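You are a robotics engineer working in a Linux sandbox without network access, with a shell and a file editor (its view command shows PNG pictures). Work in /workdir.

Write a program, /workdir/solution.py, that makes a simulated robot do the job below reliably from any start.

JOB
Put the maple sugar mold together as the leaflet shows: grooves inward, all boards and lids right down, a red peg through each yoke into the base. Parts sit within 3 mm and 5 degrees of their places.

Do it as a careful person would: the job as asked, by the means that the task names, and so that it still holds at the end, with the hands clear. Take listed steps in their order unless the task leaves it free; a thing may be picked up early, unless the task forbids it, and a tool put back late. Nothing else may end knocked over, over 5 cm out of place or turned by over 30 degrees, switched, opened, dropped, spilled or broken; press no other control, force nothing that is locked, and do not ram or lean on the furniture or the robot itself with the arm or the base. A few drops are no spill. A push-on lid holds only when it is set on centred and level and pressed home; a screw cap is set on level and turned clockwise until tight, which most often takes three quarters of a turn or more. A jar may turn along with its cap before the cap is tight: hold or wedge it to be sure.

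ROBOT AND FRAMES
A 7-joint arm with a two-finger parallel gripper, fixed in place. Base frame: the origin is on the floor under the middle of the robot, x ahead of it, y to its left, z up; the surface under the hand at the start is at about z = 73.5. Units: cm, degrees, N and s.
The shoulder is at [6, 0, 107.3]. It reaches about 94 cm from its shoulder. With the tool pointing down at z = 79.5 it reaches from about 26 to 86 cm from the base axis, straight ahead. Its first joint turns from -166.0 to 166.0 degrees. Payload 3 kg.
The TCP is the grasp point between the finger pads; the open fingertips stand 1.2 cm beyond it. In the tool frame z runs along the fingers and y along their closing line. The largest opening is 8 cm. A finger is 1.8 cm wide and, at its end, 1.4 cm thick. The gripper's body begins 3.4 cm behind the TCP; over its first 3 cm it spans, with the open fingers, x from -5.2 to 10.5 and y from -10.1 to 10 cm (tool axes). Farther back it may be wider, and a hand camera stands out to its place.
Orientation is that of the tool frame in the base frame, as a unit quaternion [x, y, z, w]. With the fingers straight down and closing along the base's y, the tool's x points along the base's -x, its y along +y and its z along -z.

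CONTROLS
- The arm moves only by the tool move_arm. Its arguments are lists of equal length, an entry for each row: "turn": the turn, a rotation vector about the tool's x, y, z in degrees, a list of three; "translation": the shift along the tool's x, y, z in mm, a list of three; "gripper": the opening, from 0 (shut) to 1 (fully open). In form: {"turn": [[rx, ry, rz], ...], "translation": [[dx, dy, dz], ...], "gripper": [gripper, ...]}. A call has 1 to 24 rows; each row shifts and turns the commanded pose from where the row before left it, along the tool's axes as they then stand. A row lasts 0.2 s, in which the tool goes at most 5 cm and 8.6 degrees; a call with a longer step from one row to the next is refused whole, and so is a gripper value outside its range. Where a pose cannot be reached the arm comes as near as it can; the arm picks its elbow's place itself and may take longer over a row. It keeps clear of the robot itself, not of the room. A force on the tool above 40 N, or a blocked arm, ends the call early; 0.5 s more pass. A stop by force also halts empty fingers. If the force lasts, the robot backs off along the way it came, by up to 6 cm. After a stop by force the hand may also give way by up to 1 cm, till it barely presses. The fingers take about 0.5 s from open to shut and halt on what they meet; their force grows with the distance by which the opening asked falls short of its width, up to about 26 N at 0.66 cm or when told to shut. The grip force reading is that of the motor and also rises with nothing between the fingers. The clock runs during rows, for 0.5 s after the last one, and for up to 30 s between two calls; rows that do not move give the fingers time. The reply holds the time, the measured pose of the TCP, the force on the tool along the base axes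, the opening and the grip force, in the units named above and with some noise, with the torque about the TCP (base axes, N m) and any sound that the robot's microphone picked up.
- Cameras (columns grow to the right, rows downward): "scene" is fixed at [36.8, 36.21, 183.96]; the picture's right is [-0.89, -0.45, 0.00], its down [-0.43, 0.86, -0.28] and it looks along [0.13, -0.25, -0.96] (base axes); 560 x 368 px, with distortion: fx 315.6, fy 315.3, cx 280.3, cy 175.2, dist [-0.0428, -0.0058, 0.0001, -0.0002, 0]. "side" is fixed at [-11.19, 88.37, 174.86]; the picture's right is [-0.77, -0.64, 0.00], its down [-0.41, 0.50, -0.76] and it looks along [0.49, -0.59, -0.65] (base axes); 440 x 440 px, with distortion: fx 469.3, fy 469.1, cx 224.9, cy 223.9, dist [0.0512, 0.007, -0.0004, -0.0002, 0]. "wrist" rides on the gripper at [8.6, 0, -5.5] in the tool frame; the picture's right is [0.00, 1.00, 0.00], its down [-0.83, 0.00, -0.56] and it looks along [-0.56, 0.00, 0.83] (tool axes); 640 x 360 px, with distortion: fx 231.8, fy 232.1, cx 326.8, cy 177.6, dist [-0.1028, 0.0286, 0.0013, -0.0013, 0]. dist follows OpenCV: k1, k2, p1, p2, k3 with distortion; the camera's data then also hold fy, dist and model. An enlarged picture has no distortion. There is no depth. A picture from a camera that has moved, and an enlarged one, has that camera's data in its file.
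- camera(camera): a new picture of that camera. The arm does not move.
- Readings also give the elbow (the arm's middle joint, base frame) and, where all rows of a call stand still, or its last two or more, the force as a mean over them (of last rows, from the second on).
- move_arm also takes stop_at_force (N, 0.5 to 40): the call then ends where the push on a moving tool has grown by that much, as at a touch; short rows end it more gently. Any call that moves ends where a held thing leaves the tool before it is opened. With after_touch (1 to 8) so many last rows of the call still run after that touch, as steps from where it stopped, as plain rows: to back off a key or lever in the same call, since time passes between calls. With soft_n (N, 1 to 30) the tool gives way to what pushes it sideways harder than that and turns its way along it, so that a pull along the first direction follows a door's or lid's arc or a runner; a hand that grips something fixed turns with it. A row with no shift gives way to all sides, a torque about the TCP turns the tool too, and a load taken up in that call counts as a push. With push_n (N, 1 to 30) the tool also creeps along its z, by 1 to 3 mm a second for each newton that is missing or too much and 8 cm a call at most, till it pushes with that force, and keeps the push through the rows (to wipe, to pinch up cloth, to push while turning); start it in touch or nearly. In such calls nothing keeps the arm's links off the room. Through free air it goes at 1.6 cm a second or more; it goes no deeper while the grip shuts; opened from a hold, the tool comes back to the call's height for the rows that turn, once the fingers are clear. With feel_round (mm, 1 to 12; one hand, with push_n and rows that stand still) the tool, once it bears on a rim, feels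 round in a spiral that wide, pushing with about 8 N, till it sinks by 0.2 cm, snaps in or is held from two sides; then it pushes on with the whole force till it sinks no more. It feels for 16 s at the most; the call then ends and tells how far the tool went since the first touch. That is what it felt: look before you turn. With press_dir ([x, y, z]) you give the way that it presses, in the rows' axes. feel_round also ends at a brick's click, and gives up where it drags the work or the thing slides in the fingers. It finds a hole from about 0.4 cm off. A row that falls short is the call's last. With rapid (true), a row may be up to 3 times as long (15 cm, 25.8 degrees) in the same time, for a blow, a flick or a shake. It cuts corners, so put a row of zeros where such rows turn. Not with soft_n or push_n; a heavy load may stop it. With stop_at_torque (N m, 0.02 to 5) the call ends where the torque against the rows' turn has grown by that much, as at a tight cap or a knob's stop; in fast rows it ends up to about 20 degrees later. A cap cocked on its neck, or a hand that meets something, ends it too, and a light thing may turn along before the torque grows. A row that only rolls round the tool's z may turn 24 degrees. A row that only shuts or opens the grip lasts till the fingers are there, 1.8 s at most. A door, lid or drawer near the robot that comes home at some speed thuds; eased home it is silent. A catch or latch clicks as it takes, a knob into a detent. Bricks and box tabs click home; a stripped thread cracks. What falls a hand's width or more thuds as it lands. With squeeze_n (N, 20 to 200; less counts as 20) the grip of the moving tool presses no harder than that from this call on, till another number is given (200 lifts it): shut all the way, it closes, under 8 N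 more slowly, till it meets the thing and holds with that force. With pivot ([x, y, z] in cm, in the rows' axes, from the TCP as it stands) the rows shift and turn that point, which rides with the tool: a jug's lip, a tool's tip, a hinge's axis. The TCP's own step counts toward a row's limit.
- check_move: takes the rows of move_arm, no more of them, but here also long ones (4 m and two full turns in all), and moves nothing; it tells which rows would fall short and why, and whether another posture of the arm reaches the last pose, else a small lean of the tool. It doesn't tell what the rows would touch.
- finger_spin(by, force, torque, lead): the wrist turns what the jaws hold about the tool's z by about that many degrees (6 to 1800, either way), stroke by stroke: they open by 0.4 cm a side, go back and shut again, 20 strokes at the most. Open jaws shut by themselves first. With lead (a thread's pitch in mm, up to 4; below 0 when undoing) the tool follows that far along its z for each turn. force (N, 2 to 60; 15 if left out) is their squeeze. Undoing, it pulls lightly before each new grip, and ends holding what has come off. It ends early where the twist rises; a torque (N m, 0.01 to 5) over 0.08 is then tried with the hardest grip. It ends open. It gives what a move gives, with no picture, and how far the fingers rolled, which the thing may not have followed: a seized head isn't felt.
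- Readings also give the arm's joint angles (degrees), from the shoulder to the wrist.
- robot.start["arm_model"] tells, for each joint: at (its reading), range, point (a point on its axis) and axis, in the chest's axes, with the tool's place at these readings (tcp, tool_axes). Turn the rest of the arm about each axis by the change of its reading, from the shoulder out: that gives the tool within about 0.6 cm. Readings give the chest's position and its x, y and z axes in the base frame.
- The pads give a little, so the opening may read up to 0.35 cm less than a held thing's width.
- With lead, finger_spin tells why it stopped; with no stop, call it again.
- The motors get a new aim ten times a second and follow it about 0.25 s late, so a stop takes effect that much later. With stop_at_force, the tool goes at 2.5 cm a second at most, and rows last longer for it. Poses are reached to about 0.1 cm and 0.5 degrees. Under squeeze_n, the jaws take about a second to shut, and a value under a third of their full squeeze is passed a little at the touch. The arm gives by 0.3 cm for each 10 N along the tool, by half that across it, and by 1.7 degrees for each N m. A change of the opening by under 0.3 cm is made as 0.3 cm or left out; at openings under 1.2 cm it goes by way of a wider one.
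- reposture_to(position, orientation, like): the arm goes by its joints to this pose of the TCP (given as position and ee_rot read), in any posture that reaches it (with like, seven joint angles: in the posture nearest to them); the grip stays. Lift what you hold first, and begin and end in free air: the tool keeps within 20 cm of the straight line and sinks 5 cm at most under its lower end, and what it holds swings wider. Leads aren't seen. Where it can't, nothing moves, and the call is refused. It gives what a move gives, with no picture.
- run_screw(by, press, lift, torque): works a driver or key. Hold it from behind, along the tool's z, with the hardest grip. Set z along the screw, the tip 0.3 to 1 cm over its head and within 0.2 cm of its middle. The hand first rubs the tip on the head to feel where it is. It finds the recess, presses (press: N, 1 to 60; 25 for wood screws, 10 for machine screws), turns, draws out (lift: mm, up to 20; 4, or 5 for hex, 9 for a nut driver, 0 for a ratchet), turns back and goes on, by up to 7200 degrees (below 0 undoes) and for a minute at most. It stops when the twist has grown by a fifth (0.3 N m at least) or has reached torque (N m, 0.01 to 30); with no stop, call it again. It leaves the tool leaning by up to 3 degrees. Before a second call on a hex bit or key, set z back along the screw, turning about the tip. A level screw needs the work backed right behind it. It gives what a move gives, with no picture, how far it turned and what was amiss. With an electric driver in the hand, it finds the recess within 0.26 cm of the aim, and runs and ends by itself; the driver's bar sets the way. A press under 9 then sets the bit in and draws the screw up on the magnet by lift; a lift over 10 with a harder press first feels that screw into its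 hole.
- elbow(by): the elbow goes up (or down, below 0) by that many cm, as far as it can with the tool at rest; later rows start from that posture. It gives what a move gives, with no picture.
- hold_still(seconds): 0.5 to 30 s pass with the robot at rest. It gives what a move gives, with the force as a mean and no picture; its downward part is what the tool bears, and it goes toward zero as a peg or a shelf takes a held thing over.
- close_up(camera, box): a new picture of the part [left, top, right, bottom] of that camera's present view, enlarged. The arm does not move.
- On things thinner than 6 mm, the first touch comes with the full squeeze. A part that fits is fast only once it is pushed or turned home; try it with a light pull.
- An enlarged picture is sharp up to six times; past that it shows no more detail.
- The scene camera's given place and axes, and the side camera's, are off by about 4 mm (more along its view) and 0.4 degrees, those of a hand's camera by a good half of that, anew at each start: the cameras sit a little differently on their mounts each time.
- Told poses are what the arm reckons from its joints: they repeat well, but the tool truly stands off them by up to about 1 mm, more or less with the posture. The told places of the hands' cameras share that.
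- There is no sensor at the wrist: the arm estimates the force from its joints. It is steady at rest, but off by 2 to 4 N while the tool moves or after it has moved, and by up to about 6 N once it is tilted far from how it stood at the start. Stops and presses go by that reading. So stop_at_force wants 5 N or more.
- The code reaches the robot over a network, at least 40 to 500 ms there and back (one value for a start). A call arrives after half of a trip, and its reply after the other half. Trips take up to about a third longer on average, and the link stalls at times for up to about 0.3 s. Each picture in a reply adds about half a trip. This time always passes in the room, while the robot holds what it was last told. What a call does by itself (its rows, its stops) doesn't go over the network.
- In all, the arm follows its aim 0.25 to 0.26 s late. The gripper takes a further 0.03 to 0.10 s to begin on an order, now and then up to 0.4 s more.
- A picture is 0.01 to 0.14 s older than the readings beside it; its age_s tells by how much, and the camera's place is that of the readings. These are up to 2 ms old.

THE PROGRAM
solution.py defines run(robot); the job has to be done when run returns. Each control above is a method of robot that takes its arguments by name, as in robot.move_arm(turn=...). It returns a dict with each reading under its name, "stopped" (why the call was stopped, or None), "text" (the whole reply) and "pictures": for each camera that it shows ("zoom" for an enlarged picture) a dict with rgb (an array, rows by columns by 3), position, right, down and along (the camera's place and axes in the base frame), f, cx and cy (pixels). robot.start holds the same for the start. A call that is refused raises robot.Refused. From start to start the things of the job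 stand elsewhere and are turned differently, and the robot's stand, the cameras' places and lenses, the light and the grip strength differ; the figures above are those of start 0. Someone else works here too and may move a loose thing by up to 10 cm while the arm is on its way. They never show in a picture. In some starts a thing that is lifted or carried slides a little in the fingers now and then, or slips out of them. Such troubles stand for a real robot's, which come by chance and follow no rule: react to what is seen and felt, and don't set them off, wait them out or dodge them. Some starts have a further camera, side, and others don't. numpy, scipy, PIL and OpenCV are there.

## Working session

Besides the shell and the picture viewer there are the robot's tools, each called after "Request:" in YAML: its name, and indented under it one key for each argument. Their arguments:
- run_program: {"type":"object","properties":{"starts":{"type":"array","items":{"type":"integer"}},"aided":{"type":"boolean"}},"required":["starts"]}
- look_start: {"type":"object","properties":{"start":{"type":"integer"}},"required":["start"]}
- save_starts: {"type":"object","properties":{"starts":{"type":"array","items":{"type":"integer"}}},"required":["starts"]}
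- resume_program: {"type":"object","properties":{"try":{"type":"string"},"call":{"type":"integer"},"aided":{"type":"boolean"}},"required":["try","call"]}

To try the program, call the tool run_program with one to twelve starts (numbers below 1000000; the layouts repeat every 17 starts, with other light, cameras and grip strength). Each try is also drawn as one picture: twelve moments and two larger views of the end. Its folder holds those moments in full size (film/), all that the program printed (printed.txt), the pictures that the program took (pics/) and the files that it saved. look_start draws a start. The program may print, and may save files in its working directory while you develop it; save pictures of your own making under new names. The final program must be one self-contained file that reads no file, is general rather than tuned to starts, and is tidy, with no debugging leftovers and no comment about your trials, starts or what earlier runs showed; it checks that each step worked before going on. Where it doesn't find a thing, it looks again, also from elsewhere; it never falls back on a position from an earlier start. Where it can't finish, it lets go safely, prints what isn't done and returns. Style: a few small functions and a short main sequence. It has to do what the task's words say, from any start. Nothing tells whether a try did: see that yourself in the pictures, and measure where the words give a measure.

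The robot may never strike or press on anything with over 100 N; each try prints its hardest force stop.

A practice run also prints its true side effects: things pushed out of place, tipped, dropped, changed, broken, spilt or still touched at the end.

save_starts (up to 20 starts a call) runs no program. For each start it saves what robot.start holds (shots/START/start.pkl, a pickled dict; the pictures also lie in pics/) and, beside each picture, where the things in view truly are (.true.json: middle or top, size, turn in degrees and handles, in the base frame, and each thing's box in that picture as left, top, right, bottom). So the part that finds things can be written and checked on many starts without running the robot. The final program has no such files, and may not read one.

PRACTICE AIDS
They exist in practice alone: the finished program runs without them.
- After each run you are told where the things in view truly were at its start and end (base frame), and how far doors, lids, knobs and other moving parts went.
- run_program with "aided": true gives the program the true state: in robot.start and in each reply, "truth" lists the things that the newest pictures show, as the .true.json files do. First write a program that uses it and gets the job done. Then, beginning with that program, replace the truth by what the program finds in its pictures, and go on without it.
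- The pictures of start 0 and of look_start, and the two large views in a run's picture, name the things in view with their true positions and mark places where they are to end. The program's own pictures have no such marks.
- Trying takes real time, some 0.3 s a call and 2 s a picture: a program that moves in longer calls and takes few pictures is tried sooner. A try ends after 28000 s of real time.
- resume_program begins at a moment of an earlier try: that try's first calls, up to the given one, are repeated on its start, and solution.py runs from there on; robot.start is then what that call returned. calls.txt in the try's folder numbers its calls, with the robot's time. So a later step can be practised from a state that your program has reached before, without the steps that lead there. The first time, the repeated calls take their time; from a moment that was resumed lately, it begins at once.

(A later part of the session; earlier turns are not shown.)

View /workdir/tmp/a.png

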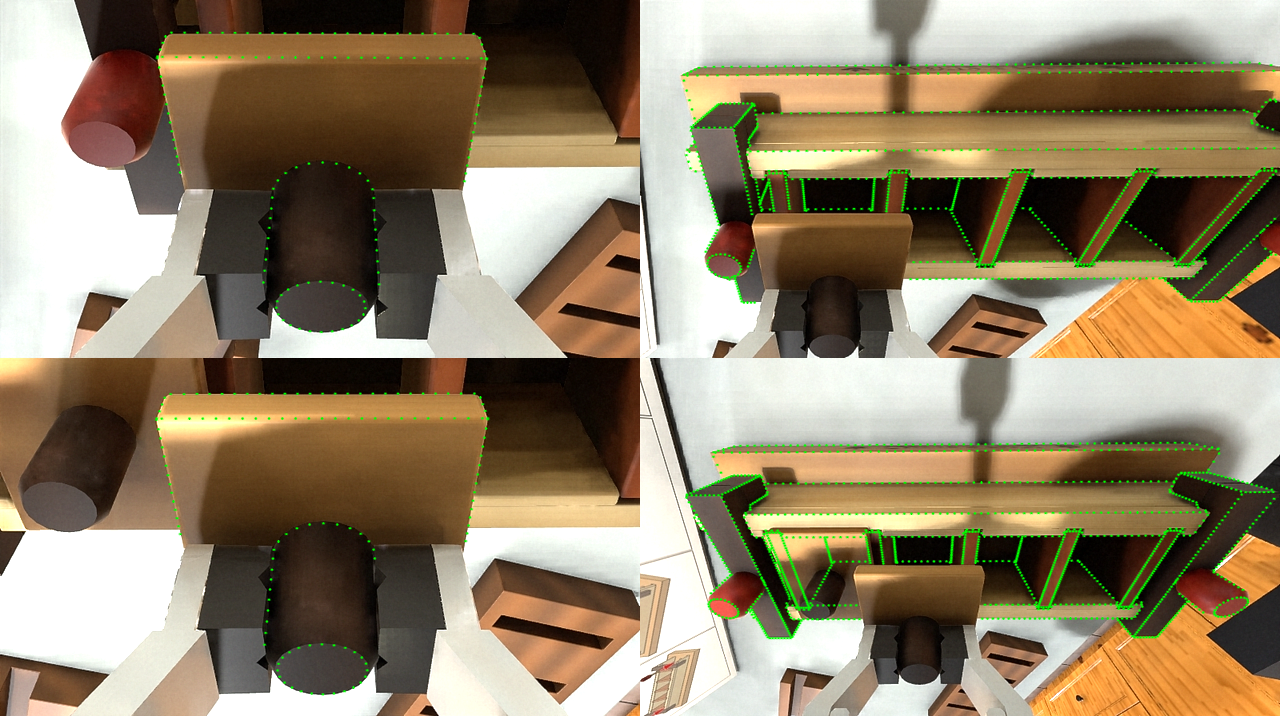

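```bash
cd /workdir; ls; wc -l src/*; cat src/p7*
```

```text
pics
runs
shots
solution.py
src
start0
tmp
   79 src/p1_geometry.py
  124 src/p2_shapes.py
  121 src/p3_parts.py
  148 src/p4_vision.py
  161 src/p5_search.py
  187 src/p6_arm.py
  215 src/p7_scene.py
  685 src/p8_job.py
   24 src/p9_main.py
 1744 total

# ---------------------------------------------------------------- what stands where

LOOSE = np.array([0.35, 0.35, 0.05, 0.1, 0.1, 2.0])
NUDGED = np.array([0.25, 0.25, 0.06, 0.15, 0.15, 0.8])
SEATED = np.array([0.2, 0.2, 0.2, 1.2, 1.2, 1.2])
PLAIN, SEEN, HALF_HIDDEN = 0.7, 0.5, 0.22
FACES_UP = (STILL, turn(x=180), turn(y=90), turn(y=-90), turn(x=90), turn(x=-90))


def resting(shape, rotation):
    """The shape's pose with this rotation, its middle over the origin and its lowest corner at zero."""
    pose = rotation @ shift(*-shape.middle)
    return raised(pose, -lowest([(shape, pose)]))


@functools.cache
def tumbles(shape):
    """Stances of a fallen part: resting on the table, or tilted any way and perhaps on top of something."""
    hull = ConvexHull(shape.points)
    a, b, c = shape.points[hull.simplices].transpose(1, 0, 2)
    areas = norm(np.cross(b - a, c - a), axis=1)
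    faces = RANDOM.choice(hull.equations[:, :3], 500, p=areas / areas.sum())
    normals = np.r_[faces, unit(RANDOM.normal(size=(500, 3)))]
    tilts = np.degrees(np.arccos(-normals[:, 2:].clip(-1, 1)))
    rotations = turns(unit(np.cross(UP, normals) + 1e-6 * (1 - UP)) * tilts)
    return [raised(resting(shape, rotation), max(0, RANDOM.uniform(-9, 7))) for rotation in rotations]


def flipped(shape, pose):
    """The pose and its half turns about each of the shape's axes."""
    return [pose @ shift(*shape.middle) @ turn(*axis) @ shift(*-shape.middle) for axis in 180 * np.eye(4, 3)]


def righted(kind, pose):
    """Of the poses that are all the same to a part, the one that is best to grip."""
    if kind is CROSS and pose[2, 2] < 0:
        return flipped(kind.shape, pose)[0]
    return pose @ turn(z=heading(pose[2])) if kind is PEG and pose[2, 2] < 0.99 else pose


def toppled(shape, pose):
    """The pose turned onto the nearest face, about its lowest edge."""
    face = max(FACES_UP, key=lambda f: f[2, :3] @ pose[2, :3])
    level = frame(Rotation.align_vectors([UP], [pose[:3, :3] @ face[2, :3]])[0].as_matrix(), 0) @ pose
    heights = apply(pose, shape.corners)[:, 2]
    edge = shape.corners[heights < heights.min() + 0.5].mean(0)
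    return shift(*apply(pose, edge) - apply(level, edge)) @ level


def levelled(kind, pose, slack=0.25):
    """A measured pose, made level and set on the table where it nearly is so."""
    level = toppled(kind.shape, pose)
    level = shift(*apply(pose, kind.shape.middle) - apply(level, kind.shape.middle)) @ level
    if apart(kind.shape, level, pose) > 0.25:
        return pose
    gap = lowest([(kind.shape, level)]) - TABLE
    return raised(level, -gap) if gap < slack else level


class Scene:
    """The things that are known to be on the table, and those that have yet to be found."""

    def __init__(self):
        self.base = Thing(BASE, STILL)
        self.things, self.absent = [], [self.base, *[Thing(k, STILL, range(len(k.seats))) for k in FIXTURES]]
        self.views, self.failed, self.missed = [], [], []
        self.tint = self.room = self.beyond = None

    def members(self):
        return [member for thing in self.things for member in thing.members()]

    def solids(self, *but):
        return [(member.kind.shape, member.pose) for member in self.members() if member not in but]

    def spare(self, kind):
        return [m for m in self.members() if m.kind is kind and m not in self.base.members()]

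    def lacks(self, kind, load):
        return sum(thing.kind is kind for thing in self.members() + [load] * bool(load)) < kind.count

    def doubt(self, tool):
        """A cost for trying again with the tool where a try has failed."""
        return 3 * sum(apart(BODY, tool, failed) < 4 for failed in self.failed)

    def open_seats(self):
        """The empty seats of the leaflet's first step that is not complete."""
        empty = [seat for seat in range(len(BASE.seats)) if seat not in self.base.parts]
        return [seat for seat in empty if BASE.seats[seat][0] is BASE.seats[empty[0]][0]]

    def remove(self, part):
        self.things = [thing for thing in self.things if thing is not part]
        for thing in self.things:
            thing.parts = {seat: other for seat, other in thing.parts.items() if other is not part}

    def confirm(self, thing, views, sigma, doubtful=()):
        """Fit a thing near where it was, with its parts, if possible without doubtful ones. Gives the support."""
        seats = tuple(sorted({*thing.parts} - {*doubtful}))
        others = self.solids(thing, *map(thing.parts.get, seats))
        offsets = (0, -GROOVE_WIDTH, GROOVE_WIDTH) if thing.kind is SIDE else (0,)
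        fit = max((Fit(views, thing.kind.filled(seats), thing.pose @ shift(x), sigma, others, shift(*thing.middle))
                   for x in offsets), key=lambda f: f.support)
        LOG('confirm', thing.kind.name, fit.support, fit.count, fit.moved); len(views) == 1 and DRAW(views[0], thing.whole, fit.pose, self.solids(*thing.members()))
        if fit.support > SEEN:
            thing.move_to(fit.pose)
        elif doubtful:
            return self.confirm(thing, views, sigma)
        return fit.support

    def find(self, thing, shape):
        """Search for a thing that stands on the table and has this shape. True if it is found."""
        search = Search(self.views, self.tint, shape, self.solids())
        merit, pose = search.ranked(search.candidates([thing.kind.stance], search.places(), ON_TABLE), ON_TABLE)[0]
        LOG('find', thing.kind.name, list(thing.parts), merit, six_of(pose))
        if merit > 0.4:
            thing.move_to(pose)
            self.things.append(thing)
        return merit > 0.4

    def check_rack(self, rack, load):
        """Which of the rack's seats hold a part."""
        for seat, (kind, nominal) in enumerate(rack.kind.seats):
            if seat in rack.parts or self.lacks(kind, load):
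                enough = HALF_HIDDEN if rack.parts.pop(seat, None) else PLAIN
                if self.confirm(Thing(kind, rack.pose @ nominal), self.views, SEATED * (1, 1, 0.3, 1, 1, 1)) > enough:
                    rack.parts[seat] = Thing(kind, rack.pose @ nominal)

    def refit(self):
        """Fit the known things to the views; forget loose parts that have gone, and search for anything else."""
        unsure, self.absent = [(0, thing) for thing in self.absent], []
        for thing in list(self.things):
            support = self.confirm(thing, self.views, LOOSE)
            if support <= (PLAIN if thing.kind in PARTS and not thing.upright else SEEN):
                self.remove(thing)
                unsure += [(support, thing)] * (thing.kind not in PARTS)
        for support, thing in unsure:
            emptied = [thing.kind.shape] if thing.parts and thing is not self.base else []
            if not any(self.find(thing, shape) for shape in [thing.whole, *emptied]):
                (self.things if support > HALF_HIDDEN else self.absent).append(thing)

    def update(self, views, load):
        """Bring everything up to date with new views of the whole table."""
        self.views, self.tint = views, table_tint(views)
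        self.refit()
        for rack in self.things:
            if rack is not self.base:
                self.check_rack(rack, load)
        for part, place in itertools.product(self.members(), self.missed):
            if part.kind in PARTS and norm(part.middle - place) < 1:
                self.remove(part)
        self.missed = []
        for kind in (YOKE, LID):
            while self.lacks(kind, load) and self.find(Thing(kind, STILL), kind.shape):
                pass
        for thing in self.things:
            thing.move_to(levelled(thing.kind, thing.pose, 0.5))
        if self.things:
            self.chart()
        SNAP('survey', self, views)

    def sits_right(self, seat, views):
        """Whether the part in this seat of the base is right down, as far as the views show it."""
        part, nominal = self.base.parts[seat], self.base.pose @ BASE.seats[seat][1]
        fit = Fit(views, part.kind.shape, nominal, SEATED, self.solids(part), nominal @ shift(*part.kind.shape.middle))
        LOG('sits', seat, fit.support, fit.count, fit.moved, apart(part.kind.shape, fit.pose, nominal)); DRAW(views[0], part.kind.shape, fit.pose, self.solids(part))
        return fit.count < 25 * len(views) or fit.support > 0.45 and apart(part.kind.shape, fit.pose, nominal) < 0.62

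    def fallen(self, kind, views, hints):
        """The likeliest poses of a part that may lie any way, each with its merit, the best first."""
        search = Search(views, self.tint, kind.shape, self.solids())
        poses = search.candidates(tumbles(kind.shape), search.places(), TUMBLED)
        for rough in poses[:2]:
            nearby = apply(rough, kind.shape.middle) + 0.7 * RANDOM.normal(size=(500, 3))
            poses += search.candidates(tumbles(kind.shape), nearby, TUMBLED * 0.7)[:3]
        ranked = search.ranked(poses + hints, TUMBLED)
        flips = [flip for _, pose in ranked[:3] for flip in flipped(kind.shape, pose)]
        return sorted(search.ranked(flips, TUMBLED / 2) + ranked[3:], key=lambda verdict: -verdict[0])

    def whereabouts(self, kind, mishap, seats):
        """Poses and spreads at which to look for a lost part: where it seems to lie, where it was lost, in a seat."""
        guesses = [(merit - norm(pose[:2, 3] - mishap) / 150, 6, pose)
                   for merit, pose in self.fallen(kind, self.views, [])]
        guesses.append((0.4, 12, shift(*mishap, TABLE) @ resting(kind.shape, STILL)))
        distinct = []
        for _, spread, pose in sorted(guesses, key=lambda guess: -guess[0]):
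            if all(norm(apply(pose, kind.shape.middle) - apply(other, kind.shape.middle)) > 4 for other, _ in distinct):
                distinct.append((pose, spread))
        seated = Search(self.views, self.tint, kind.shape, self.solids()).ranked(seats, TUMBLED / 2)
        return distinct[:4] + [(pose, 6) for merit, pose in seated[:1] if merit > 0.3]

    def vacancies(self, kind):
        """The empty seats for this kind, in the base and in racks: the holder, the seat and its pose."""
        return [(thing, seat, thing.pose @ nominal)
                for thing in self.things for seat, (wanted, nominal) in enumerate(thing.kind.seats)
                if wanted is kind and seat not in thing.parts]

    def adopt(self, kind, pose):
        """Add a part that was found again: to the seat that it sits in, else as a loose one."""
        pose = levelled(kind, righted(kind, pose))
        for holder, seat, nominal in self.vacancies(kind):
            if any(apart(kind.shape, pose @ same, nominal) < 0.5 for same in kind.same):
                holder.parts[seat] = Thing(kind, nominal)
                return
        self.things.append(Thing(kind, pose))

    def chart(self):
        """For each square cm: how far around it the table is bare, and how far it lies beyond all the things."""
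        grid = table_grid(1)
        bare = np.any([view.covers(view.pixels(grid))
                       & (abs(lookup(light_and_tint(view)[1], view.pixels(grid)) - self.tint) < 0.07)
                       for view in self.views], 0)
        cells = np.concatenate([(thing.corners - grid[0, 0])[:, 1::-1] for thing in self.things]).astype(np.int32)
        amid = cv2.fillConvexPoly(np.zeros(bare.shape, np.uint8), cv2.convexHull(cells), 1)
        beyond = ndimage.distance_transform_edt(amid == 0)
        self.room, self.beyond = ndimage.distance_transform_edt(bare & (beyond < 3)), beyond
```

```bash
cd /workdir; cat src/p8*; cat src/p9*
```

```text
# ---------------------------------------------------------------- choosing grips

# Pairs of faces by which a part can be turned over: the axis across them, their distance and a point between them.
PINCHES = {
    SIDE: [(2, 5.6, (x, -0.1, 2.8)) for x in np.linspace(-10.4, 10.4, 9)]
    + [(1, 1.3, (x, 0, z)) for x in (0, 7.8, -7.8) for z in (0.9, 4.7)],
    CROSS: [(0, 5.6, (0, 0, z)) for z in (0.7, 2.4, 4.1)] + [(2, 4.8, (x, 0, 2.4)) for x in (-2.1, 0, 2.1)]
    + [(1, 0.8, (x, 0, z)) for x in (-2, 0, 2) for z in (0.8, 2.4, 4)],
    YOKE: [(2, 1.4, (x, 0, 2.5)) for x in (0, 2.2, -2.2)] + [(2, 3.2, (x, 0, 1.6)) for x in (-4.4, 4.4)]
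    + [(1, 1.6, (x, 0, 2.5)) for x in (0, 2, -2, 4.2, -4.2)],
    PEG: [(1, 1.8, (0, 0, 7.5)), (1, 0.8, (0, 0, 4))],
    LID: [(0, 6.2, (0, y, 1.15)) for y in (-1.8, 0, 1.8)] + [(1, 5, (x, 0, 1.15)) for x in (-2.4, 0, 2.4)]
    + [(axis, 1.8, (0, 0, 3)) for axis in (0, 1)]}


@functools.cache
def grips(kind):
    """Ways to hold a part for setting it in, cheapest first.

    Each is a cost, the tool's pose in the part's frame, and the roll that the fingers give the part as they close.
    """
    offsets = {SIDE: (0, 2.6, 5.2, 7.8, 10.4), YOKE: (0, 2, 3.5)}.get(kind, (0,))
    rolls = {SIDE: (0, 3, 6), YOKE: (0, 5, 10), LID: (0, 5, 10)}.get(kind, (0,))
    leans = (0, 8, 15, 22, 30, 38) + (45, 52, 60) * (kind is PEG)
    offsets, rolls, leans = (sorted({*values, *(-v for v in values)}) for values in (offsets, rolls, leans))
    found = []
    for x, spin, lean in itertools.product(offsets, range(0, 360, 30 if kind in (LID, PEG) else 180), leans):
        grip = shift(x, 0, kind.grip_z + 0.01 * abs(lean) * (kind in (YOKE, LID))) @ turn(z=spin) @ DOWN @ turn(y=lean)
        if not collides([(BODY, grip)], [(kind.shape, STILL)], 0.1):
            found += [(abs(x) / 5 + (roll / 8) ** 2 + (lean / 20) ** 2 + 0.3 * (spin % 90 > 0), grip,
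                       turn(*roll * turn(z=spin)[:3, 0])) for roll in rolls]
    return sorted(found, key=lambda option: option[0])


@functools.cache
def turning_grips(kind):
    """Ways to hold a part for turning it over: a cost, the width held and the tool's pose in the part's frame."""
    axes = (turn(z=-90), STILL, turn(x=90))
    found = [(depth, width, shift(*point) @ axes[axis] @ half @ turn(y=angle) @ shift(z=-depth) @ turn(x=roll))
             for axis, width, point in PINCHES[kind] for half in HALF_TURN for angle in np.arange(0, 360, 7.5)
             for depth, roll in [(0, 0), (0.7, 0), (1.1, 0)] + [(0, 5), (0, -5)] * (kind is SIDE and width > 5)]
    return [(cost, width, grip) for cost, width, grip in found
            if not collides(hand_at(grip, width + 0.6), [(kind.shape, STILL)], 0.2)]


@functools.cache
def stances(kind):
    """The ways a part can be set down, each with the number of turns that it is then away from upright.

    From those that are well tilted it topples onto a face.
    """
    def both(x=0, y=0):
        return [turn(x, y), turn(-x, -y)]

    by_turns = {SIDE: [[STILL], both(x=90), both(x=90)],
                CROSS: [[STILL, DOWN], both(y=90), both(x=90)],
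                YOKE: [[STILL], both(y=90), both(x=90)],
                PEG: [[], both(y=90) + both(y=120)],
                LID: [[STILL] + both(x=42) + both(y=38), both(x=90) + both(y=90)]}
    return [(left, resting(kind.shape, rotation)) for left, some in enumerate(by_turns[kind]) for rotation in some]


def off_table(tool, opening):
    """The tool, raised as far as its fingertips need to clear the table."""
    return raised(tool, np.clip(TABLE + 0.2 - lowest(hand_at(tool, opening)[1:]), 0, 1.25))


def has_room(tool, opening, others, margin):
    hand = hand_at(tool, opening)
    return lowest(hand[:1]) > TABLE + 0.6 and lowest(hand) > TABLE + 0.15 and not collides(hand, others, margin)


def opening_for(tool, width, others):
    """How wide the fingers can be opened to take a part with the tool here; 0 if they cannot get at it."""
    if reachable(tool) and reachable(backed(tool, 7)):
        taking = off_table(tool, width + 1.3)
        for opening in (min(width + 2.4, 8), width + 1.3):
            if has_room(taking, opening, others, 0.3) and has_room(backed(taking, 6), opening, others, 0.3):
                return opening
    return 0


def bites(kind, grip, width):
    """Whether both finger pads get a fair hold on the part."""
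    pads = [[(x, side * (width / 2 - 0.2), z) for x in (-0.7, 0, 0.7) for z in (0, 0.8)] for side in (1, -1)]
    return all(kind.shape.holds(apply(grip, pad), 0.1).any() for pad in pads)


def ways_in(scene, part, grip, seats):
    """Cost, seat and turn of each way to set in a part that is held with this grip."""
    kind, others, loose = part.kind, scene.solids(part), scene.solids(part, *scene.base.members())
    for seat, same in itertools.product(seats, kind.same):
        pose = scene.base.pose @ BASE.seats[seat][1] @ same
        if reachable(pose @ grip) and has_room(raised(pose @ grip, 0.8), kind.width + 1, others, 0.2) \
                and not collides([(kind.shape, raised(pose, height)) for height in (0, 2, 5)], loose, 0):
            yield strain(pose @ grip) + 1e-3 * RANDOM.random(), seat, same


def best_pick(scene, parts, seats):
    """The least cost of getting one of these parts into a seat, and the arguments of the pick that has it."""
    kind, least, best = BASE.seats[seats[0]][0], np.inf, None
    for (cost, grip, roll), part in itertools.product(grips(kind), parts):
        if cost > least:
            break
        tool, others = part.pose @ roll @ grip, scene.solids(part)
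        cost += strain(tool) + scene.doubt(tool)
        if cost < least and (opening := opening_for(tool, kind.width, others)):
            held = inv(part.pose @ roll) @ off_table(tool, opening)
            cost += min((way[0] for way in ways_in(scene, part, held, seats)), default=np.inf)
            if cost < least and bites(kind, held, kind.width):
                least, best = cost, (part, grip, roll, kind.width, opening)
    return least, best


def free_spots(scene, part, stance, grip, width):
    """Ways to set the part down on the bare table with this grip, the best first: cost, pose, and pose at rest."""
    shape, others = part.kind.shape, scene.solids(part)
    places, options = table_grid(1)[scene.room > 2], []
    for yaw in range(0, 360, 15):
        pose = turn(z=yaw) @ stance
        room = charted(scene.room, places[:, None] + apply(pose, shape.points[::len(shape.points) // 60])).min(1)
        costs = abs(norm(places[:, :2], axis=1) - 60) / 10 + np.where(room > 1.2, 4 / (room + 1), np.inf)
        for _ in range(5):
            if costs.min(initial=np.inf) < np.inf:
                place = places[costs.argmin()]
                options.append((costs.min() + strain(shift(*place) @ pose @ grip), shift(*place) @ pose))
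                costs[norm(places - place, axis=1) < 7] = np.inf
    for cost, pose in sorted(options, key=lambda option: option[0]):
        if opening_for(pose @ grip, width, others) and not collides([(shape, pose)], others, 1.5):
            yield cost, pose, toppled(shape, pose)


def propped(slope):
    """In the frame of a rim: a side board that has its foot on the table and leans on that rim."""
    return turn(x=slope - 90) @ shift(0, -0.65, -RIM_HEIGHT / np.sin(np.radians(slope)))


def propping_spots(scene, part, grip, width):
    """Like free_spots, for leaning a flat side board on a rim of the base."""
    others, loose, options = scene.solids(part), scene.solids(part, *scene.base.members()), []
    for (rim, reach), x, facing in itertools.product(RIMS, range(-12, 13, 2), HALF_TURN):
        rim = scene.base.pose @ rim @ shift(x)
        rest = rim @ propped(27) @ facing
        if abs(x) < reach - 2 and not collides([(SIDE.shape, rest)], loose, 0.7):
            for slope in (27, 22, 17, 11, 5):
                pose = rim @ turn(x=slope - 31.5) @ propped(31.5) @ facing
                if opening_for(pose @ grip, width, others):
                    options.append((abs(x) / 4 + 8 / reach + (27 - slope) / 15 + strain(pose @ grip), pose, rest))
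                    break
    return sorted(options, key=lambda option: option[0])


def best_push(scene, part):
    """For a side board that leans on a rim: the cost of pushing it upright, the fingers' path, and its pose then.

    The fingertips first sink, which keeps the board's foot on the table; then the hand leans back to clear its top.
    """
    others, pushes = scene.solids(part), []
    for (rim, reach), facing in itertools.product(RIMS * (part.kind is SIDE), HALF_TURN):
        seen = inv(scene.base.pose @ rim) @ part.pose
        rim, slope = scene.base.pose @ rim @ shift(seen[0, 3]), heading(seen[1:, 2])
        if abs(seen[0, 3]) < reach and 23 < slope < 58 \
                and apart(SIDE.shape, part.pose, rim @ propped(slope) @ facing) < 1.2:
            for spin, first in itertools.product((90, -90), (0, -10)):
                start, low, end = (seen[1, 3] - 1.2, 0.75, first), (-2.4, 0.2, 0), (-1.1, 1.0, 24)
                path = [rim @ shift(0, y, z - RIM_HEIGHT) @ turn(x=lean) @ shift(0, -0.95, 1.15) @ turn(z=spin) @ DOWN
                        for y, z, lean in (*np.linspace(start, low, 12, endpoint=False), *np.linspace(low, end, 9))]
                if all(reachable(tool) and has_room(tool, 0, others, 0.2) for tool in path[::4]):
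                    pushes.append((strain(path[0]) + strain(path[-1]), path, rim @ propped(90) @ facing))
    return min(pushes, key=lambda push: push[0], default=None)


def turning_options(part):
    """Cost, turns left, grip, width, hold and stance of each way to set a part down anew."""
    spins = PEG.same[:6] if part.kind is PEG else [STILL]
    for spin, (cost, width, grip) in itertools.product(spins, turning_grips(part.kind)):
        tool = part.pose @ spin @ grip
        if tool[2, 2] < -0.3 and abs(tool[2, 1]) < 0.7 and reachable(tool):
            held = inv(part.pose) @ off_table(tool, width + 1.3)
            cost += strain(tool) + 0.3 * RANDOM.random() + abs(held[0, 3]) / 5 + abs(tool[2, 1]) / 0.15
            for left, stance in stances(part.kind):
                down = raised(stance, TABLE) @ inv(spin) @ held
                if down[2, 2] < 0.05 and abs(down[2, 1]) < 0.1 and backed(down, 22)[2, 3] > TABLE + 11 \
                        and has_room(down, width + 1.3, [], 0):
                    lean = 8.4 * (1 + down[2, 2]) + 30 * max(0, down[2, 2] + 0.6)
                    yield cost + 12 * left + lean, left, spin @ grip, width, held, stance @ inv(spin)


def possible_turns(scene, parts):
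    """The turning options for which the fingers can get at the part, cheapest first, each with part and opening."""
    options = [(*option, part) for part in parts for option in turning_options(part)]
    for option in sorted(options, key=lambda option: option[0] + scene.doubt(option[-1].pose @ option[2])):
        _, _, grip, width, held, _, part = option
        if bites(part.kind, held, width) and (opening := opening_for(part.pose @ grip, width, scene.solids(part))):
            yield *option, opening


def effort(scene, part, pose, seats):
    """About what it would cost to get the part into a seat if it lay in this pose."""
    with moved(part, righted(part.kind, pose)):
        if push := best_push(scene, part):
            return push[0] + effort(scene, part, push[2], seats)
        cost = best_pick(scene, [part], seats)[0]
        return cost if cost < np.inf else 10 + next(possible_turns(scene, [part]), [60])[0]


def best_turn(scene, parts, seats, most):
    """The arguments of a pick and of a set-down that leave a part at most so many turns from upright."""
    tried, plans = [], []
    for cost, left, grip, width, held, stance, part, opening in possible_turns(scene, parts):
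        if left <= most and tried.count(left) < 6 and all(left <= plan[1] for plan in plans):
            tried.append(left)
            spots = propping_spots(scene, part, held, width) if part.kind is SIDE and left == 1 \
                else free_spots(scene, part, stance, held, width)
            for more, pose, rest in itertools.islice(spots, 20):
                if (later := effort(scene, part, rest, seats)) < 60:
                    total = cost + scene.doubt(part.pose @ grip) + more + later
                    plans.append((total, left, (part, grip, STILL, width, opening), (pose, rest)))
    return min(plans, key=lambda plan: plan[0])[2:] if plans else None


def pressing_poses(part, x):
    """Poses of the shut fingers on top of a part, x along it from its middle, the most upright first."""
    ray = part.middle + x * part.pose[:3, 0] + np.outer(np.arange(-3, 16, 0.05), UP)
    tops = ray[part.kind.shape.holds(apply(inv(part.pose), ray), 0.5)][-1:] + 0.8 * UP
    return [posed(top, spin, 0, -lean) for top in tops for lean in (0, 15, 22, 30, 45) for spin in range(0, 180, 30)]


def slides(part):
    """Ways to pull a part over the table: where to press, and the steps. The free end of a side board trails."""
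    holds = (0, -7, 7, -12, 12) if part.kind is SIDE else (0,)
    for distance, slant, x in itertools.product((3, 6, 10, 15), range(-150, 181, 30), holds):
        if abs(slant) <= {0: 180, 7: 0, 12: 120}[abs(x)]:
            point, gone = part.middle + x * part.pose[:3, 0], np.linspace(0, distance, 2 * distance + 1)
            way = turn(z=heading(part.pose[:, 0]) + slant + 180 * (x < 0))[:3, 0]
            left = 2 * np.degrees(np.arctan(np.tan(np.radians(slant / 2)) * np.exp(-gone / 25 * bool(x))))
            yield x, [shift(*point + d * way) @ turn(z=slant - angle) @ shift(*-point) for d, angle in zip(gone, left)]


def best_drag(scene, part, seats):
    """A pressing pose on a part, and the steps of a motion that takes the part to where it can be got at."""
    shape, others, flat = part.kind.shape, scene.solids(part), toppled(part.kind.shape, part.pose)
    flat, drags = raised(flat, TABLE - lowest([(shape, flat)])), []
    for x, steps in slides(part):
        pose = steps[-1] @ flat
        middle = apply(pose, shape.middle)
        if collides([(shape, raised(at @ part.pose, 0.2)) for at in steps[:1:-2]], others, -0.1) \
                or charted(scene.beyond, middle) > 1:
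            continue
        for tool in pressing_poses(part, x):
            if all(reachable(at @ tool) and has_room(at @ tool, 0, others, 0.3) for at in steps[::6] + steps[-1:]):
                cost = 40 if collides([(shape, pose)], others, 0) else effort(scene, part, pose, seats)
                cost += abs(norm(middle[:2]) - 60) / 4 - min(charted(scene.room, middle), 6) / 2
                drags.append((cost + scene.doubt(steps[-1] @ tool) + 3 * RANDOM.random(), tool, steps))
                break
    return min(drags, key=lambda drag: drag[0])[1:] if drags else None


# ---------------------------------------------------------------- the job

PATIENCE = 30


class Job:
    """The arm's actions on the scene; doubts are the seats whose parts did not look right at the last inspection."""
< truncated lines 267-425 >
...         if any(reachable(pull @ board.pose @ roll @ grip) for cost, grip, roll in grips(SIDE) if cost < 2.2):
                    break
            if distance:
                LOG('drag', distance)
                if not self.arm.move(pull @ self.arm.pose, 0.3, stop_at_force=15):
                    raise Trouble("the rack does not slide")
                self.arm.move(shift(*-0.05 * inward) @ self.arm.pose)
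                rack.move_to(pull @ rack.pose)

    def measure_hold(self):
        """Find where the part sits in the fingers. Gives how far it has slid, or None if it is not seen there."""
        load, before = self.arm.load, self.arm.load.pose
        view = self.arm.look(apply(self.arm.pose, load.corners))
        view.hand, roll, twist = view.hand[:-1], 2 if self.arm.opening > 3 else 0.4, 3 if load.kind is LID else 0.3

        def fitted(x, z, pitch, wide):
            return Fit([view], load.kind.shape, view.tool @ shift(x, 0, z) @ turn(y=pitch) @ before,
                       [0.3 * wide, 0.03, 0.45 * wide, roll, 3 * wide, twist], pivot=view.tool)

        def merit(fit):
            slide = norm(six_of(inv(view.tool) @ fit.pose @ inv(before)))
            return fit.support * fit.share * fit.count ** 0.5 / (1 + slide / 40) * (1.15 if fit is near else 1)

        near = fitted(0, 0, 0, 1)
        LOG('hold', near.support, near.count, near.moved, self.arm.opening); DRAW(view, load.kind.shape, near.pose, [])
        slides = itertools.product((0, -1.3, 1.3, -2.6, 2.6), (0, 0.9), (0, -15, 15, -30, 30))
        sure = near.support > (SEEN if load.kind is LID else 0.85)
        best = near if sure else max([near] + [fitted(*slide, 2) for slide in slides], key=merit)
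        if best is not near: LOG('wide hold', best.support, best.count, six_of(inv(view.tool) @ best.pose @ inv(before))); DRAW(view, load.kind.shape, best.pose, [])
        if best.support < 0.45:
            return None
        pose = near.steadied([0.05, 0.03, 0.04, 0.3, 0.3, 0.15 + twist / 6]) if best is near else best.pose
        load.pose = inv(view.tool) @ pose
        return apart(load.kind.shape, before, load.pose)

    def let_go(self, spread):
        """Open the fingers, draw back, and give the part where it now is."""
        arm, part = self.arm, self.arm.load
        arm.load, part.pose = None, arm.pose @ part.pose
        arm.set_opening(arm.opening + spread)
        arm.move(backed(arm.pose, 6), 1)
        return part

    def set_down(self, pose, rest):
        """Let go of the held part in this pose, from which it comes to rest. False if it has slid too far for that."""
        arm = self.arm
        LOG('=== set down', six_of(pose), np.array(posture(pose @ inv(arm.load.pose))))
        self.go(raised(pose, 5) @ inv(arm.load.pose))
        if self.measure_hold() and not opening_for(pose @ inv(arm.load.pose), arm.opening, self.scene.solids()):
            return False
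        arm.settle(raised(pose, 1.5) @ inv(arm.load.pose), arm.load.corners[[0, 7]], 0.1)
        arm.move(raised(arm.pose, -1.9), 0.2, stop_at_force=6)
        LOG('down', six_of(inv(pose) @ arm.pose @ arm.load.pose), arm.reply['wrist_force'], arm.reply['joint angles'])
        part = self.let_go(1.3)
        self.scene.things.append(Thing(part.kind, righted(part.kind, rest)))
        return True

    def put_aside(self):
        """Set the held part down somewhere: as near to upright as it goes, else leaning."""
        load = self.arm.load
        for lean in (None, 55, -55, 30, -30, 0):
            level = [stance for _, stance in stances(load.kind)]
            for stance in level if lean is None else [resting(load.kind.shape, DOWN @ turn(y=lean) @ load.pose)]:
                spot = next(free_spots(self.scene, load, stance, inv(load.pose), self.arm.opening), None)
                if spot and self.set_down(*spot[1:]):
                    return

    def measure_mold(self, kind):
        """Find where the base is, and how the parts that form the seat for this kind stand on it."""
        scene, base = self.scene, self.scene.base
        view = self.arm.look(apply(base.pose, base.whole.corners))
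        if scene.confirm(base, [view], NUDGED) <= SEEN:
            raise Trouble("the base is not where it was")
        plays = {SIDE: [0.07, 0.06, 0.02, 0.7, 0.05, 0.15], CROSS: [0.06, 0.06, 0.02, 0.5, 0.2, 0.8],
                 YOKE: [0.1, 0.1, 0.03, 0.3, 0.3, 1]}
        for seat, part in base.parts.items():
            if part.kind in {SIDE: (), CROSS: (SIDE,), YOKE: (SIDE,), PEG: (YOKE,), LID: (SIDE, CROSS)}[kind]:
                nominal = base.pose @ BASE.seats[seat][1]
                fit = Fit([view], part.kind.shape, nominal, plays[part.kind], scene.solids(part))
                if fit.support > 0.5:
                    part.pose = fit.pose
                    LOG('  part', seat, fit.support, fit.count, fit.moved)

    def seat_pose(self, seat):
        """The seat's pose, following the parts that form it."""
        base, (kind, nominal) = self.scene.base, BASE.seats[seat]
        x = nominal[0, 3]

        def follow(index, y, z):
            return apply(inv(base.pose) @ base.parts[index].pose @ inv(BASE.seats[index][1]), (x, y, z))

        middle, angle = (x, 0), 0
        if kind is PEG:
            middle = follow(seat - 2, 0, 7.8)
        elif kind is not SIDE:
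            right, left = follow(0, -2.9, 7.2), follow(1, 2.9, 7.2)
            middle, angle = (right + left) / 2, heading(left - right) - 90
        if kind is LID:
            middle[0], angle = (follow(seat - 9, 0, 7.2) + follow(seat - 8, 0, 7.2))[0] / 2, angle / 2
        return base.pose @ shift(*middle[:2]) @ turn(z=angle) @ shift(-x) @ nominal

    def lead_in(self, target, marks, end):
        """Dip the thin end of a side board into its slot, bring it to the outer corner, and lower the rest."""
        arm = self.arm

        def tool(along, across, height, pitch):
            tip = target @ shift(end * (14 + along), across, height)
            return tip @ turn(y=end * pitch) @ shift(-end * 14) @ inv(arm.load.pose)

        arm.move(tool(-0.45, 0.2, 1.6, 13))
        arm.settle(tool(-0.45, 0.2, 1.0, 13), marks, 0.08)
        arm.move(raised(arm.pose, -0.7), 0.1, stop_at_force=6)
        for along, pitch in ((-0.3, 13), (-0.1, 6), (0.08, 2.8), (0.08, 0)):
            if not arm.stopped:
                arm.move(tool(along, -0.1, 0.25, pitch), 0.3, stop_at_force=8)
                LOG('slid', (apply(inv(target) @ arm.pose, marks) * 10).round(1).tolist(), arm.reply['wrist_force'])

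    def lower_into(self, target, seat, end):
        """Lower the held part into its seat. True if it went right down."""
        arm, load, kind = self.arm, self.arm.load, self.arm.load.kind
        marks = apply(load.pose, np.outer((1, -1), (*kind.foot, 0)))
        above = raised(target, kind.entry + 0.15) @ inv(load.pose)
        if kind is SIDE:
            self.lead_in(target, marks, end)
        else:
            arm.move(raised(above, 0.6))
            arm.settle(above, marks, 0.035)
            arm.move(raised(arm.pose, -1.2 if kind is PEG else -0.5), 0.1, stop_at_force=6)
        LOG('enter', (apply(inv(target) @ arm.pose, marks) * 10).round(1).tolist(), arm.reply['wrist_force'])
        if kind is PEG and not arm.stopped:
            hole = (self.scene.base.pose @ BASE.seats[seat][1])[:3, 3]
            over_hole = shift(*hole - target[:3, 3] + 1.3 * UP) @ target @ inv(load.pose)
            if arm.move(over_hole, 0.3, stop_at_force=7):
                arm.settle(over_hole, marks, 0.05)
        last = 0.5 if kind is YOKE else -0.45
        if not arm.stopped:
            arm.move(raised(arm.pose, last - (arm.pose @ load.pose - target)[2, 3]), 0.2, stop_at_force=7)
        for feel in (True, True, False) if kind is PEG else (False,):
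            gap = (apply(arm.pose, marks)[:, 2] - target[2, 3]).mean()
            LOG('gap', gap, (apply(inv(target) @ arm.pose, marks) * 10).round(1).tolist(), arm.reply['wrist_force'], arm.reply['wrist_torque'])
            if gap < (0.72 if kind is YOKE else 0.33):
                return True
            if feel:
                arm.follow([], rest=4, feel_round=3, **arm.pressing)
        arm.move(raised(arm.pose, above[2, 3] + 0.6 - arm.pose[2, 3]), 0.5)
        return False

    def release(self, seat):
        """Let go of a part in its seat and see that it stays there."""
        arm, base, held = self.arm, self.scene.base, Thing(self.arm.load.kind, self.arm.load.pose)
        base.parts[seat] = Thing(held.kind, self.seat_pose(seat))
        self.let_go(1.0)
        views = [arm.look(apply(base.pose, base.whole.corners))]
        if self.scene.confirm(base, views, NUDGED, [seat]) <= SEEN or not self.scene.sits_right(seat, views):
            arm.set_opening(0)
            if abs(arm.opening - held.kind.width) < 0.3:
                arm.load = held
                del base.parts[seat]
            raise Trouble(f"the {held.kind.name} does not sit right")

    def insert(self, seats):
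        """Set the held part into one of these seats."""
        arm, scene, kind = self.arm, self.scene, self.arm.load.kind
        for attempt in range(6 if kind is BASE.seats[seats[0]][0] else 0):
            ways = list(ways_in(scene, arm.load, inv(arm.load.pose), seats))
            if not ways:
                break
            _, seat, same = min(ways)
            LOG('=== insert', seat, arm.reply['clock'])
            lookout = raised(scene.base.pose @ BASE.seats[seat][1], kind.entry + 2.5) @ same @ inv(arm.load.pose)
            self.go(raised(lookout, 8.5) @ shift(5) if kind is SIDE else lookout)
            slid = self.measure_hold()
            if slid is None or slid > 1.5:
                continue
            self.measure_mold(kind)
            end = (-1) ** attempt * (1 if inv(arm.load.pose)[0, 3] > 0 else -1)
            jitter = shift(*RANDOM.normal(size=2) * 0.03 * attempt)
            if self.lower_into(self.seat_pose(seat) @ same @ jitter, seat, end):
                return self.release(seat)
        self.put_aside()
        raise Trouble(f"the {kind.name} does not go in")

    def drag(self, part, tool, steps):
        """Press the shut fingers lightly on a part and pull it along."""
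        arm = self.arm
        LOG('=== drag', part.kind.name, six_of(part.pose), apply(steps[-1], part.middle) - part.middle, six_of(steps[-1])[5], np.array(posture(tool)))
        self.scene.failed.append(tool)
        arm.gripper = 0.0
        self.go(raised(tool, 2.5))
        if not arm.move(raised(tool, -1.2), 0.2, stop_at_force=6):
            LOG('touch', (arm.pose - tool)[2, 3], arm.reply['wrist_force'])
            arm.follow([], rest=4, **arm.pressing)
            LOG('press', (arm.pose - tool)[2, 3], arm.reply['wrist_force'])
            arm.follow([at @ arm.pose for at in steps[1:]], stop_at_force=18, **arm.pressing)
            LOG('dragged', (arm.pose - tool)[:3, 3], arm.reply['wrist_force'])
        arm.move(raised(arm.pose, 4))
        self.scene.remove(part)

    def push(self, part, path):
        """With the shut fingers, push the foot of a leaning side board up to the base."""
        arm = self.arm
        LOG('=== push', six_of(part.pose), np.array(posture(path[0])), np.array(posture(path[-1])))
        arm.gripper = 0.0
        self.go(raised(path[0], 8))
        self.locate(part, TUMBLED / 3, TUMBLED / 2)
        if not (push := best_push(self.scene, part)):
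            raise Trouble("the side board does not lean on the base")
        _, path, part.pose = push
        arm.move(raised(path[0], 3))
        if arm.move(path[0], 0.5, stop_at_force=8):
            arm.follow(path[1:], stop_at_force=10)
            LOG('pushed', six_of(inv(path[-1]) @ arm.pose), arm.reply['wrist_force'])
        arm.move(backed(arm.pose, 6), 0.5)

    def fetch(self, seats):
        """Pick up a part for one of these seats; one that has fallen may have to be turned or pulled clear first."""
        scene, kind = self.scene, BASE.seats[seats[0]][0]
        spare = scene.spare(kind)
        for part in spare:
            if push := best_push(scene, part):
                return self.push(part, push[1])
        loose = [part for part in spare if part in scene.things]
        for parts in ([part for part in loose if not part.upright], loose, spare):
            cost, pick = best_pick(scene, parts, seats)
            awkward = [part for part in parts if cost > 4 and not (pick and part.upright)]
            if turning := best_turn(scene, awkward, seats, 0 if pick else 2):
                self.pick(*turning[0])
                return self.set_down(*turning[1]) or self.put_aside()
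            if pick:
                return self.pick(*pick)
        for part in spare:
            if drag := best_drag(scene, part, seats):
                self.drag(part, *drag)
                raise Trouble(f"the {kind.name} had to be pulled clear")
        raise Trouble(f"no {kind.name} can be got at")

    def do_step(self, seats):
        """Fill these seats, which all take the same kind of part."""
        for _ in range(2 * len(seats) + 8):
            if seats := [seat for seat in seats if seat not in self.scene.base.parts]:
                (self.insert if self.arm.load else self.fetch)(seats)

    def back_off(self):
        """Get the hand up from among the things."""
        if self.arm.pose[2, 3] < TRAVEL_LEVEL + 5:
            self.arm.move(raised(self.arm.pose, 5) if self.arm.load else backed(self.arm.pose, 5), 1)

    def leave(self):
        """Set down what is held and take the hand up and away."""
        self.back_off()
        if self.arm.load:
            self.put_aside()
        self.go(posed(SHOULDER + (50, 0, 5), 0, 0, 0))

    def report(self):
        """Print what is not done."""
        empty = [kind.name for seat, (kind, _) in enumerate(BASE.seats) if seat not in self.scene.base.parts]
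        faults = [f"a {name} is not in" for name in empty] \
            + [f"a {BASE.seats[seat][0].name} may not sit right" for seat in self.doubts]
        print(f"Not done: {', '.join(faults)}." if faults else "The mold is put together.")



def run(robot):
    robot = WRAP(robot)
    job = Job(robot)
    try:
        for _ in range(PATIENCE):
            try:
                job.back_off()
                job.take_stock()
                if not job.scene.open_seats():
                    break
                job.do_step(job.scene.open_seats())
            except (Trouble, robot.Refused) as trouble:
                LOG('TROUBLE', trouble, job.arm.reply['clock']); print(int(job.arm.reply['clock']), len(job.scene.base.parts), trouble)
            except Enough:
                break
        try:
            job.leave()
        except (Trouble, robot.Refused) as trouble:
            print('leave', trouble)
        print('done', len(job.scene.base.parts), job.doubts, job.arm.reply['clock'])
    finally:
        FLUSH()
```

```bash
cd /workdir; sed -n 262,430p src/p8*
```

```text
PATIENCE = 30


class Job:
    """The arm's actions on the scene; doubts are the seats whose parts did not look right at the last inspection."""

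    def __init__(self, robot):
        self.arm, self.scene, self.surveys, self.doubts = Arm(robot), Scene(), 0, []
        camera = robot.start["pictures"]["scene"]
        eye, sight = np.array(camera["position"]), np.array(camera["along"])
        self.ahead = azimuth(eye + sight * (TABLE - eye[2]) / sight[2])

    def go(self, goal):
        self.arm.travel(goal, self.scene.solids())

    def look_at(self, points, spin, lean=0):
        """A close view of these points, with the hand at this spin and leaning outward as far as it must."""
        place = (points.min(0) + points.max(0)) / 2
        for distance, outward in itertools.product((23, 30, 37), (0, 15, 30, 45)):
            camera = distance * np.array([0.3, 0, -0.95])
            tool = posed(place, spin, 0, -outward) @ turn(y=lean) @ shift(*camera - MOUNT[:3, 3])
            solids = self.arm.solids(tool)
            if reachable(tool) and lowest(solids) > TABLE + 3 and not collides(solids, self.scene.solids(), 2):
                self.go(tool)
                return [self.arm.look(points)]
        return []

    def look_at_mold(self, *spins_and_leans):
        base = self.scene.base
        broadside = np.clip(wrap(heading(base.pose[:, 1]) - azimuth(base.middle) + 45, 180) - 45, -75, -15)
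        corners = apply(base.pose, base.whole.corners)
        return [view for spin, lean in spins_and_leans for view in self.look_at(corners, broadside + spin, lean)]

    def survey(self):
        """Views of the whole table, from other places each time."""
        swing, radius = ((0, 58), (-12, 52), (12, 62))[self.surveys % 3]
        middle = self.ahead + swing * (1 if self.scene.base in self.scene.things else 3)
        self.surveys += 1
        if not self.arm.load:
            self.arm.gripper = 1.0
        views = []
        for angle in np.array([-45, -15, 15, 45]) * (1 if azimuth(self.arm.pose[:, 3]) < middle else -1):
            self.go(posed(apply(turn(z=middle + angle), (radius, 0, 4.7)) + SHOULDER, 0, 0, 18))
            views.append(self.arm.look())
        return views

    def calibrate(self):
        """Find how the wrist camera sits, from several views of the base."""
        base = self.scene.base
        fits = [Fit([view], BASE.shape, base.pose, [0.4, 0.4, 0.3, 0.4, 0.4, 1], self.scene.solids(base))
                for view in self.look_at_mold((0, 0), (0, -18), (90, 0), (180, 0), (180, 15))]
        for f in fits: LOG('calib', f.support, f.moved)
        if len(fits) < 4 or any(fit.support < SEEN for fit in fits):
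            raise Trouble("the base is not where it was")
        mount = calibrated_mount(fits)
        poses = [fit.views[0].tool @ mount @ inv(fit.views[0].camera) @ fit.pose for fit in fits]
        LOG('spread', [round(apart(BASE.shape, poses[0], pose), 2) for pose in poses])
        if max(apart(BASE.shape, poses[0], pose) for pose in poses) > 0.6:
            raise Trouble("the views of the base do not agree")
        self.arm.mount = mount
        LOG('mount', six_of(inv(MOUNT) @ self.arm.mount))

    def inspect(self):
        """Look at the last two steps from both sides; a part that is found out of its seat is a spare one again."""
        scene, views = self.scene, self.look_at_mold((0, -6), (180, -6))
        SNAP('inspect', scene, views)
        steps = [kind for kind in PARTS if any(part.kind is kind for part in scene.base.members())][-2:]
        recent = {seat: part for seat, part in sorted(scene.base.parts.items(), reverse=True) if part.kind in steps}
        if scene.confirm(scene.base, views, LOOSE, recent) < HALF_HIDDEN:
            raise Trouble("the base is not where it was")
        self.doubts = []
        for seat, part in recent.items():
            if not scene.sits_right(seat, views):
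                del scene.base.parts[seat]
                if not self.seek(part.kind, part.pose[:2, 3]):
                    scene.base.parts[seat] = part
                    self.doubts.append(seat)

    def seek(self, kind, mishap):
        """Find a lost part by looking from close by at the places where it may be. True if it is found."""
        scene = self.scene
        seats = [pose for _, _, pose in scene.vacancies(kind)]
        for pose, spread in scene.whereabouts(kind, mishap, seats):
            place, margin = apply(pose, kind.shape.middle), spread * np.diag([1, 1, 0])
            around = np.r_[apply(pose, kind.shape.corners), place + margin, place - margin]
            views = [view for spin in (0, 90, 180) for view in self.look_at(around, spin)]
            hints = [pose] + [seat for seat in seats if norm(seat[:2, 3] - place[:2]) < spread]
            merit, pose = scene.fallen(kind, views, hints)[0] if views else (0, STILL)
            LOG('seek', kind.name, spread, place, merit, six_of(pose)); SNAP('seek', scene, views, kind); [DRAW(v, kind.shape, pose, scene.solids()) for v in views]
            if merit > 0.45:
                scene.adopt(kind, pose)
                return True
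        return False

    def take_stock(self):
        """Find out afresh where everything is and what is done."""
        arm, scene, mishap = self.arm, self.scene, self.arm.pose[:2, 3]
        views = self.survey()
        scene.update(views, arm.load)
        if scene.base not in scene.things:
            raise Trouble("the base is not in sight")
        self.ahead = azimuth(scene.base.middle)
        if arm.mount is MOUNT:
            self.calibrate()
            for view in views:
                view.camera = view.tool @ arm.mount
            scene.update(views, arm.load)
        while (seats := scene.open_seats()) and not arm.load:
            kind = BASE.seats[seats[0]][0]
            if not scene.lacks(kind, None) or not self.seek(kind, mishap):
                break
        if scene.base.parts:
            self.inspect()

    def locate(self, part, *sigmas):
        """Find a part near where it was, within the first of these spreads that fits."""
        views = [self.arm.look(part.corners)]
        if not any(self.scene.confirm(part, views, sigma) > SEEN for sigma in sigmas):
            self.scene.missed = [part.middle]
            raise Trouble(f"the {part.kind.name} is not where it was")

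    def grasp(self, kind, goal, width):
        """Feel the way down to goal, shut the fingers, and check that they hold something of this width."""
        arm = self.arm
        arm.move(backed(goal, 3))
        if arm.move(goal, 0.5, stop_at_force=8):
            arm.settle(goal, np.zeros((1, 3)), 0.06)
        elif norm((arm.pose - goal)[:3, 3]) > 1.2:
            raise Trouble(f"the hand met something on its way to the {kind.name}")
        arm.set_opening(0)
        LOG('grip', arm.opening, arm.reply['finger_force'], arm.reply['wrist_force'])
        if abs(arm.opening - width + 0.05) > 0.25:
            arm.set_opening(arm.opening + (arm.opening > 0.3))
            raise Trouble(f"the grip on the {kind.name} failed")

    def pick(self, part, grip, roll, width, opening):
        """Look at the part from close by, take it and lift it clear."""
        arm, scene, kind = self.arm, self.scene, part.kind
        LOG('=== pick', kind.name, six_of(part.pose), 'grip', six_of(grip @ DOWN), six_of(roll)[3], width, opening, np.array(posture(part.pose @ roll @ grip)), arm.reply['clock'])
        scene.failed.append(part.pose @ roll @ grip)
        arm.gripper = opening / 8
        self.go(backed(off_table(part.pose @ roll @ grip, opening), 7))
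        standing = [LOOSE * (1, 1, 1, 1, 1, kind is not PEG) + 1e-3] if part.upright else []
        self.locate(part, *standing, SEATED * 1.5, TUMBLED / 2)
        aim = levelled(kind, part.pose) @ roll
        self.grasp(kind, off_table(aim @ grip, opening), width)
        slip = six_of(inv(arm.pose) @ aim @ grip) * (1, 0, 1, 0, 1, kind is LID and part.upright)
        arm.load = Thing(kind, step(slip) @ inv(grip))
        rack = next((thing for thing in scene.things if part in thing.parts.values()), None)
        scene.remove(part)
        scene.failed.pop()
        if rack and rack.kind is SIDE_RACK:
            self.draw_in(rack)
        way = (aim[:3, 2] if part.upright else UP) * (4.5 if kind is PEG else 2)
        arm.move(shift(*way) @ arm.pose, 0.5)
        INJECT(self)

    def draw_in(self, rack):
        """With one side board gripped in the rack, pull the rack in until the other one is within reach too."""
        for board in rack.parts.values():
            inward = board.pose[:3, 1] * np.sign(board.pose[:3, 1] @ (SHOULDER - board.middle))
            for distance in np.arange(0, 4.3, 0.7):
                pull = shift(*inward * distance)
                if any(reachable(pull @ board.pose @ roll @ grip) for cost, grip, roll in grips(SIDE) if cost < 2.2):
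                    break
            if distance:
                LOG('drag', distance)
                if not self.arm.move(pull @ self.arm.pose, 0.3, stop_at_force=15):
                    raise Trouble("the rack does not slide")
```

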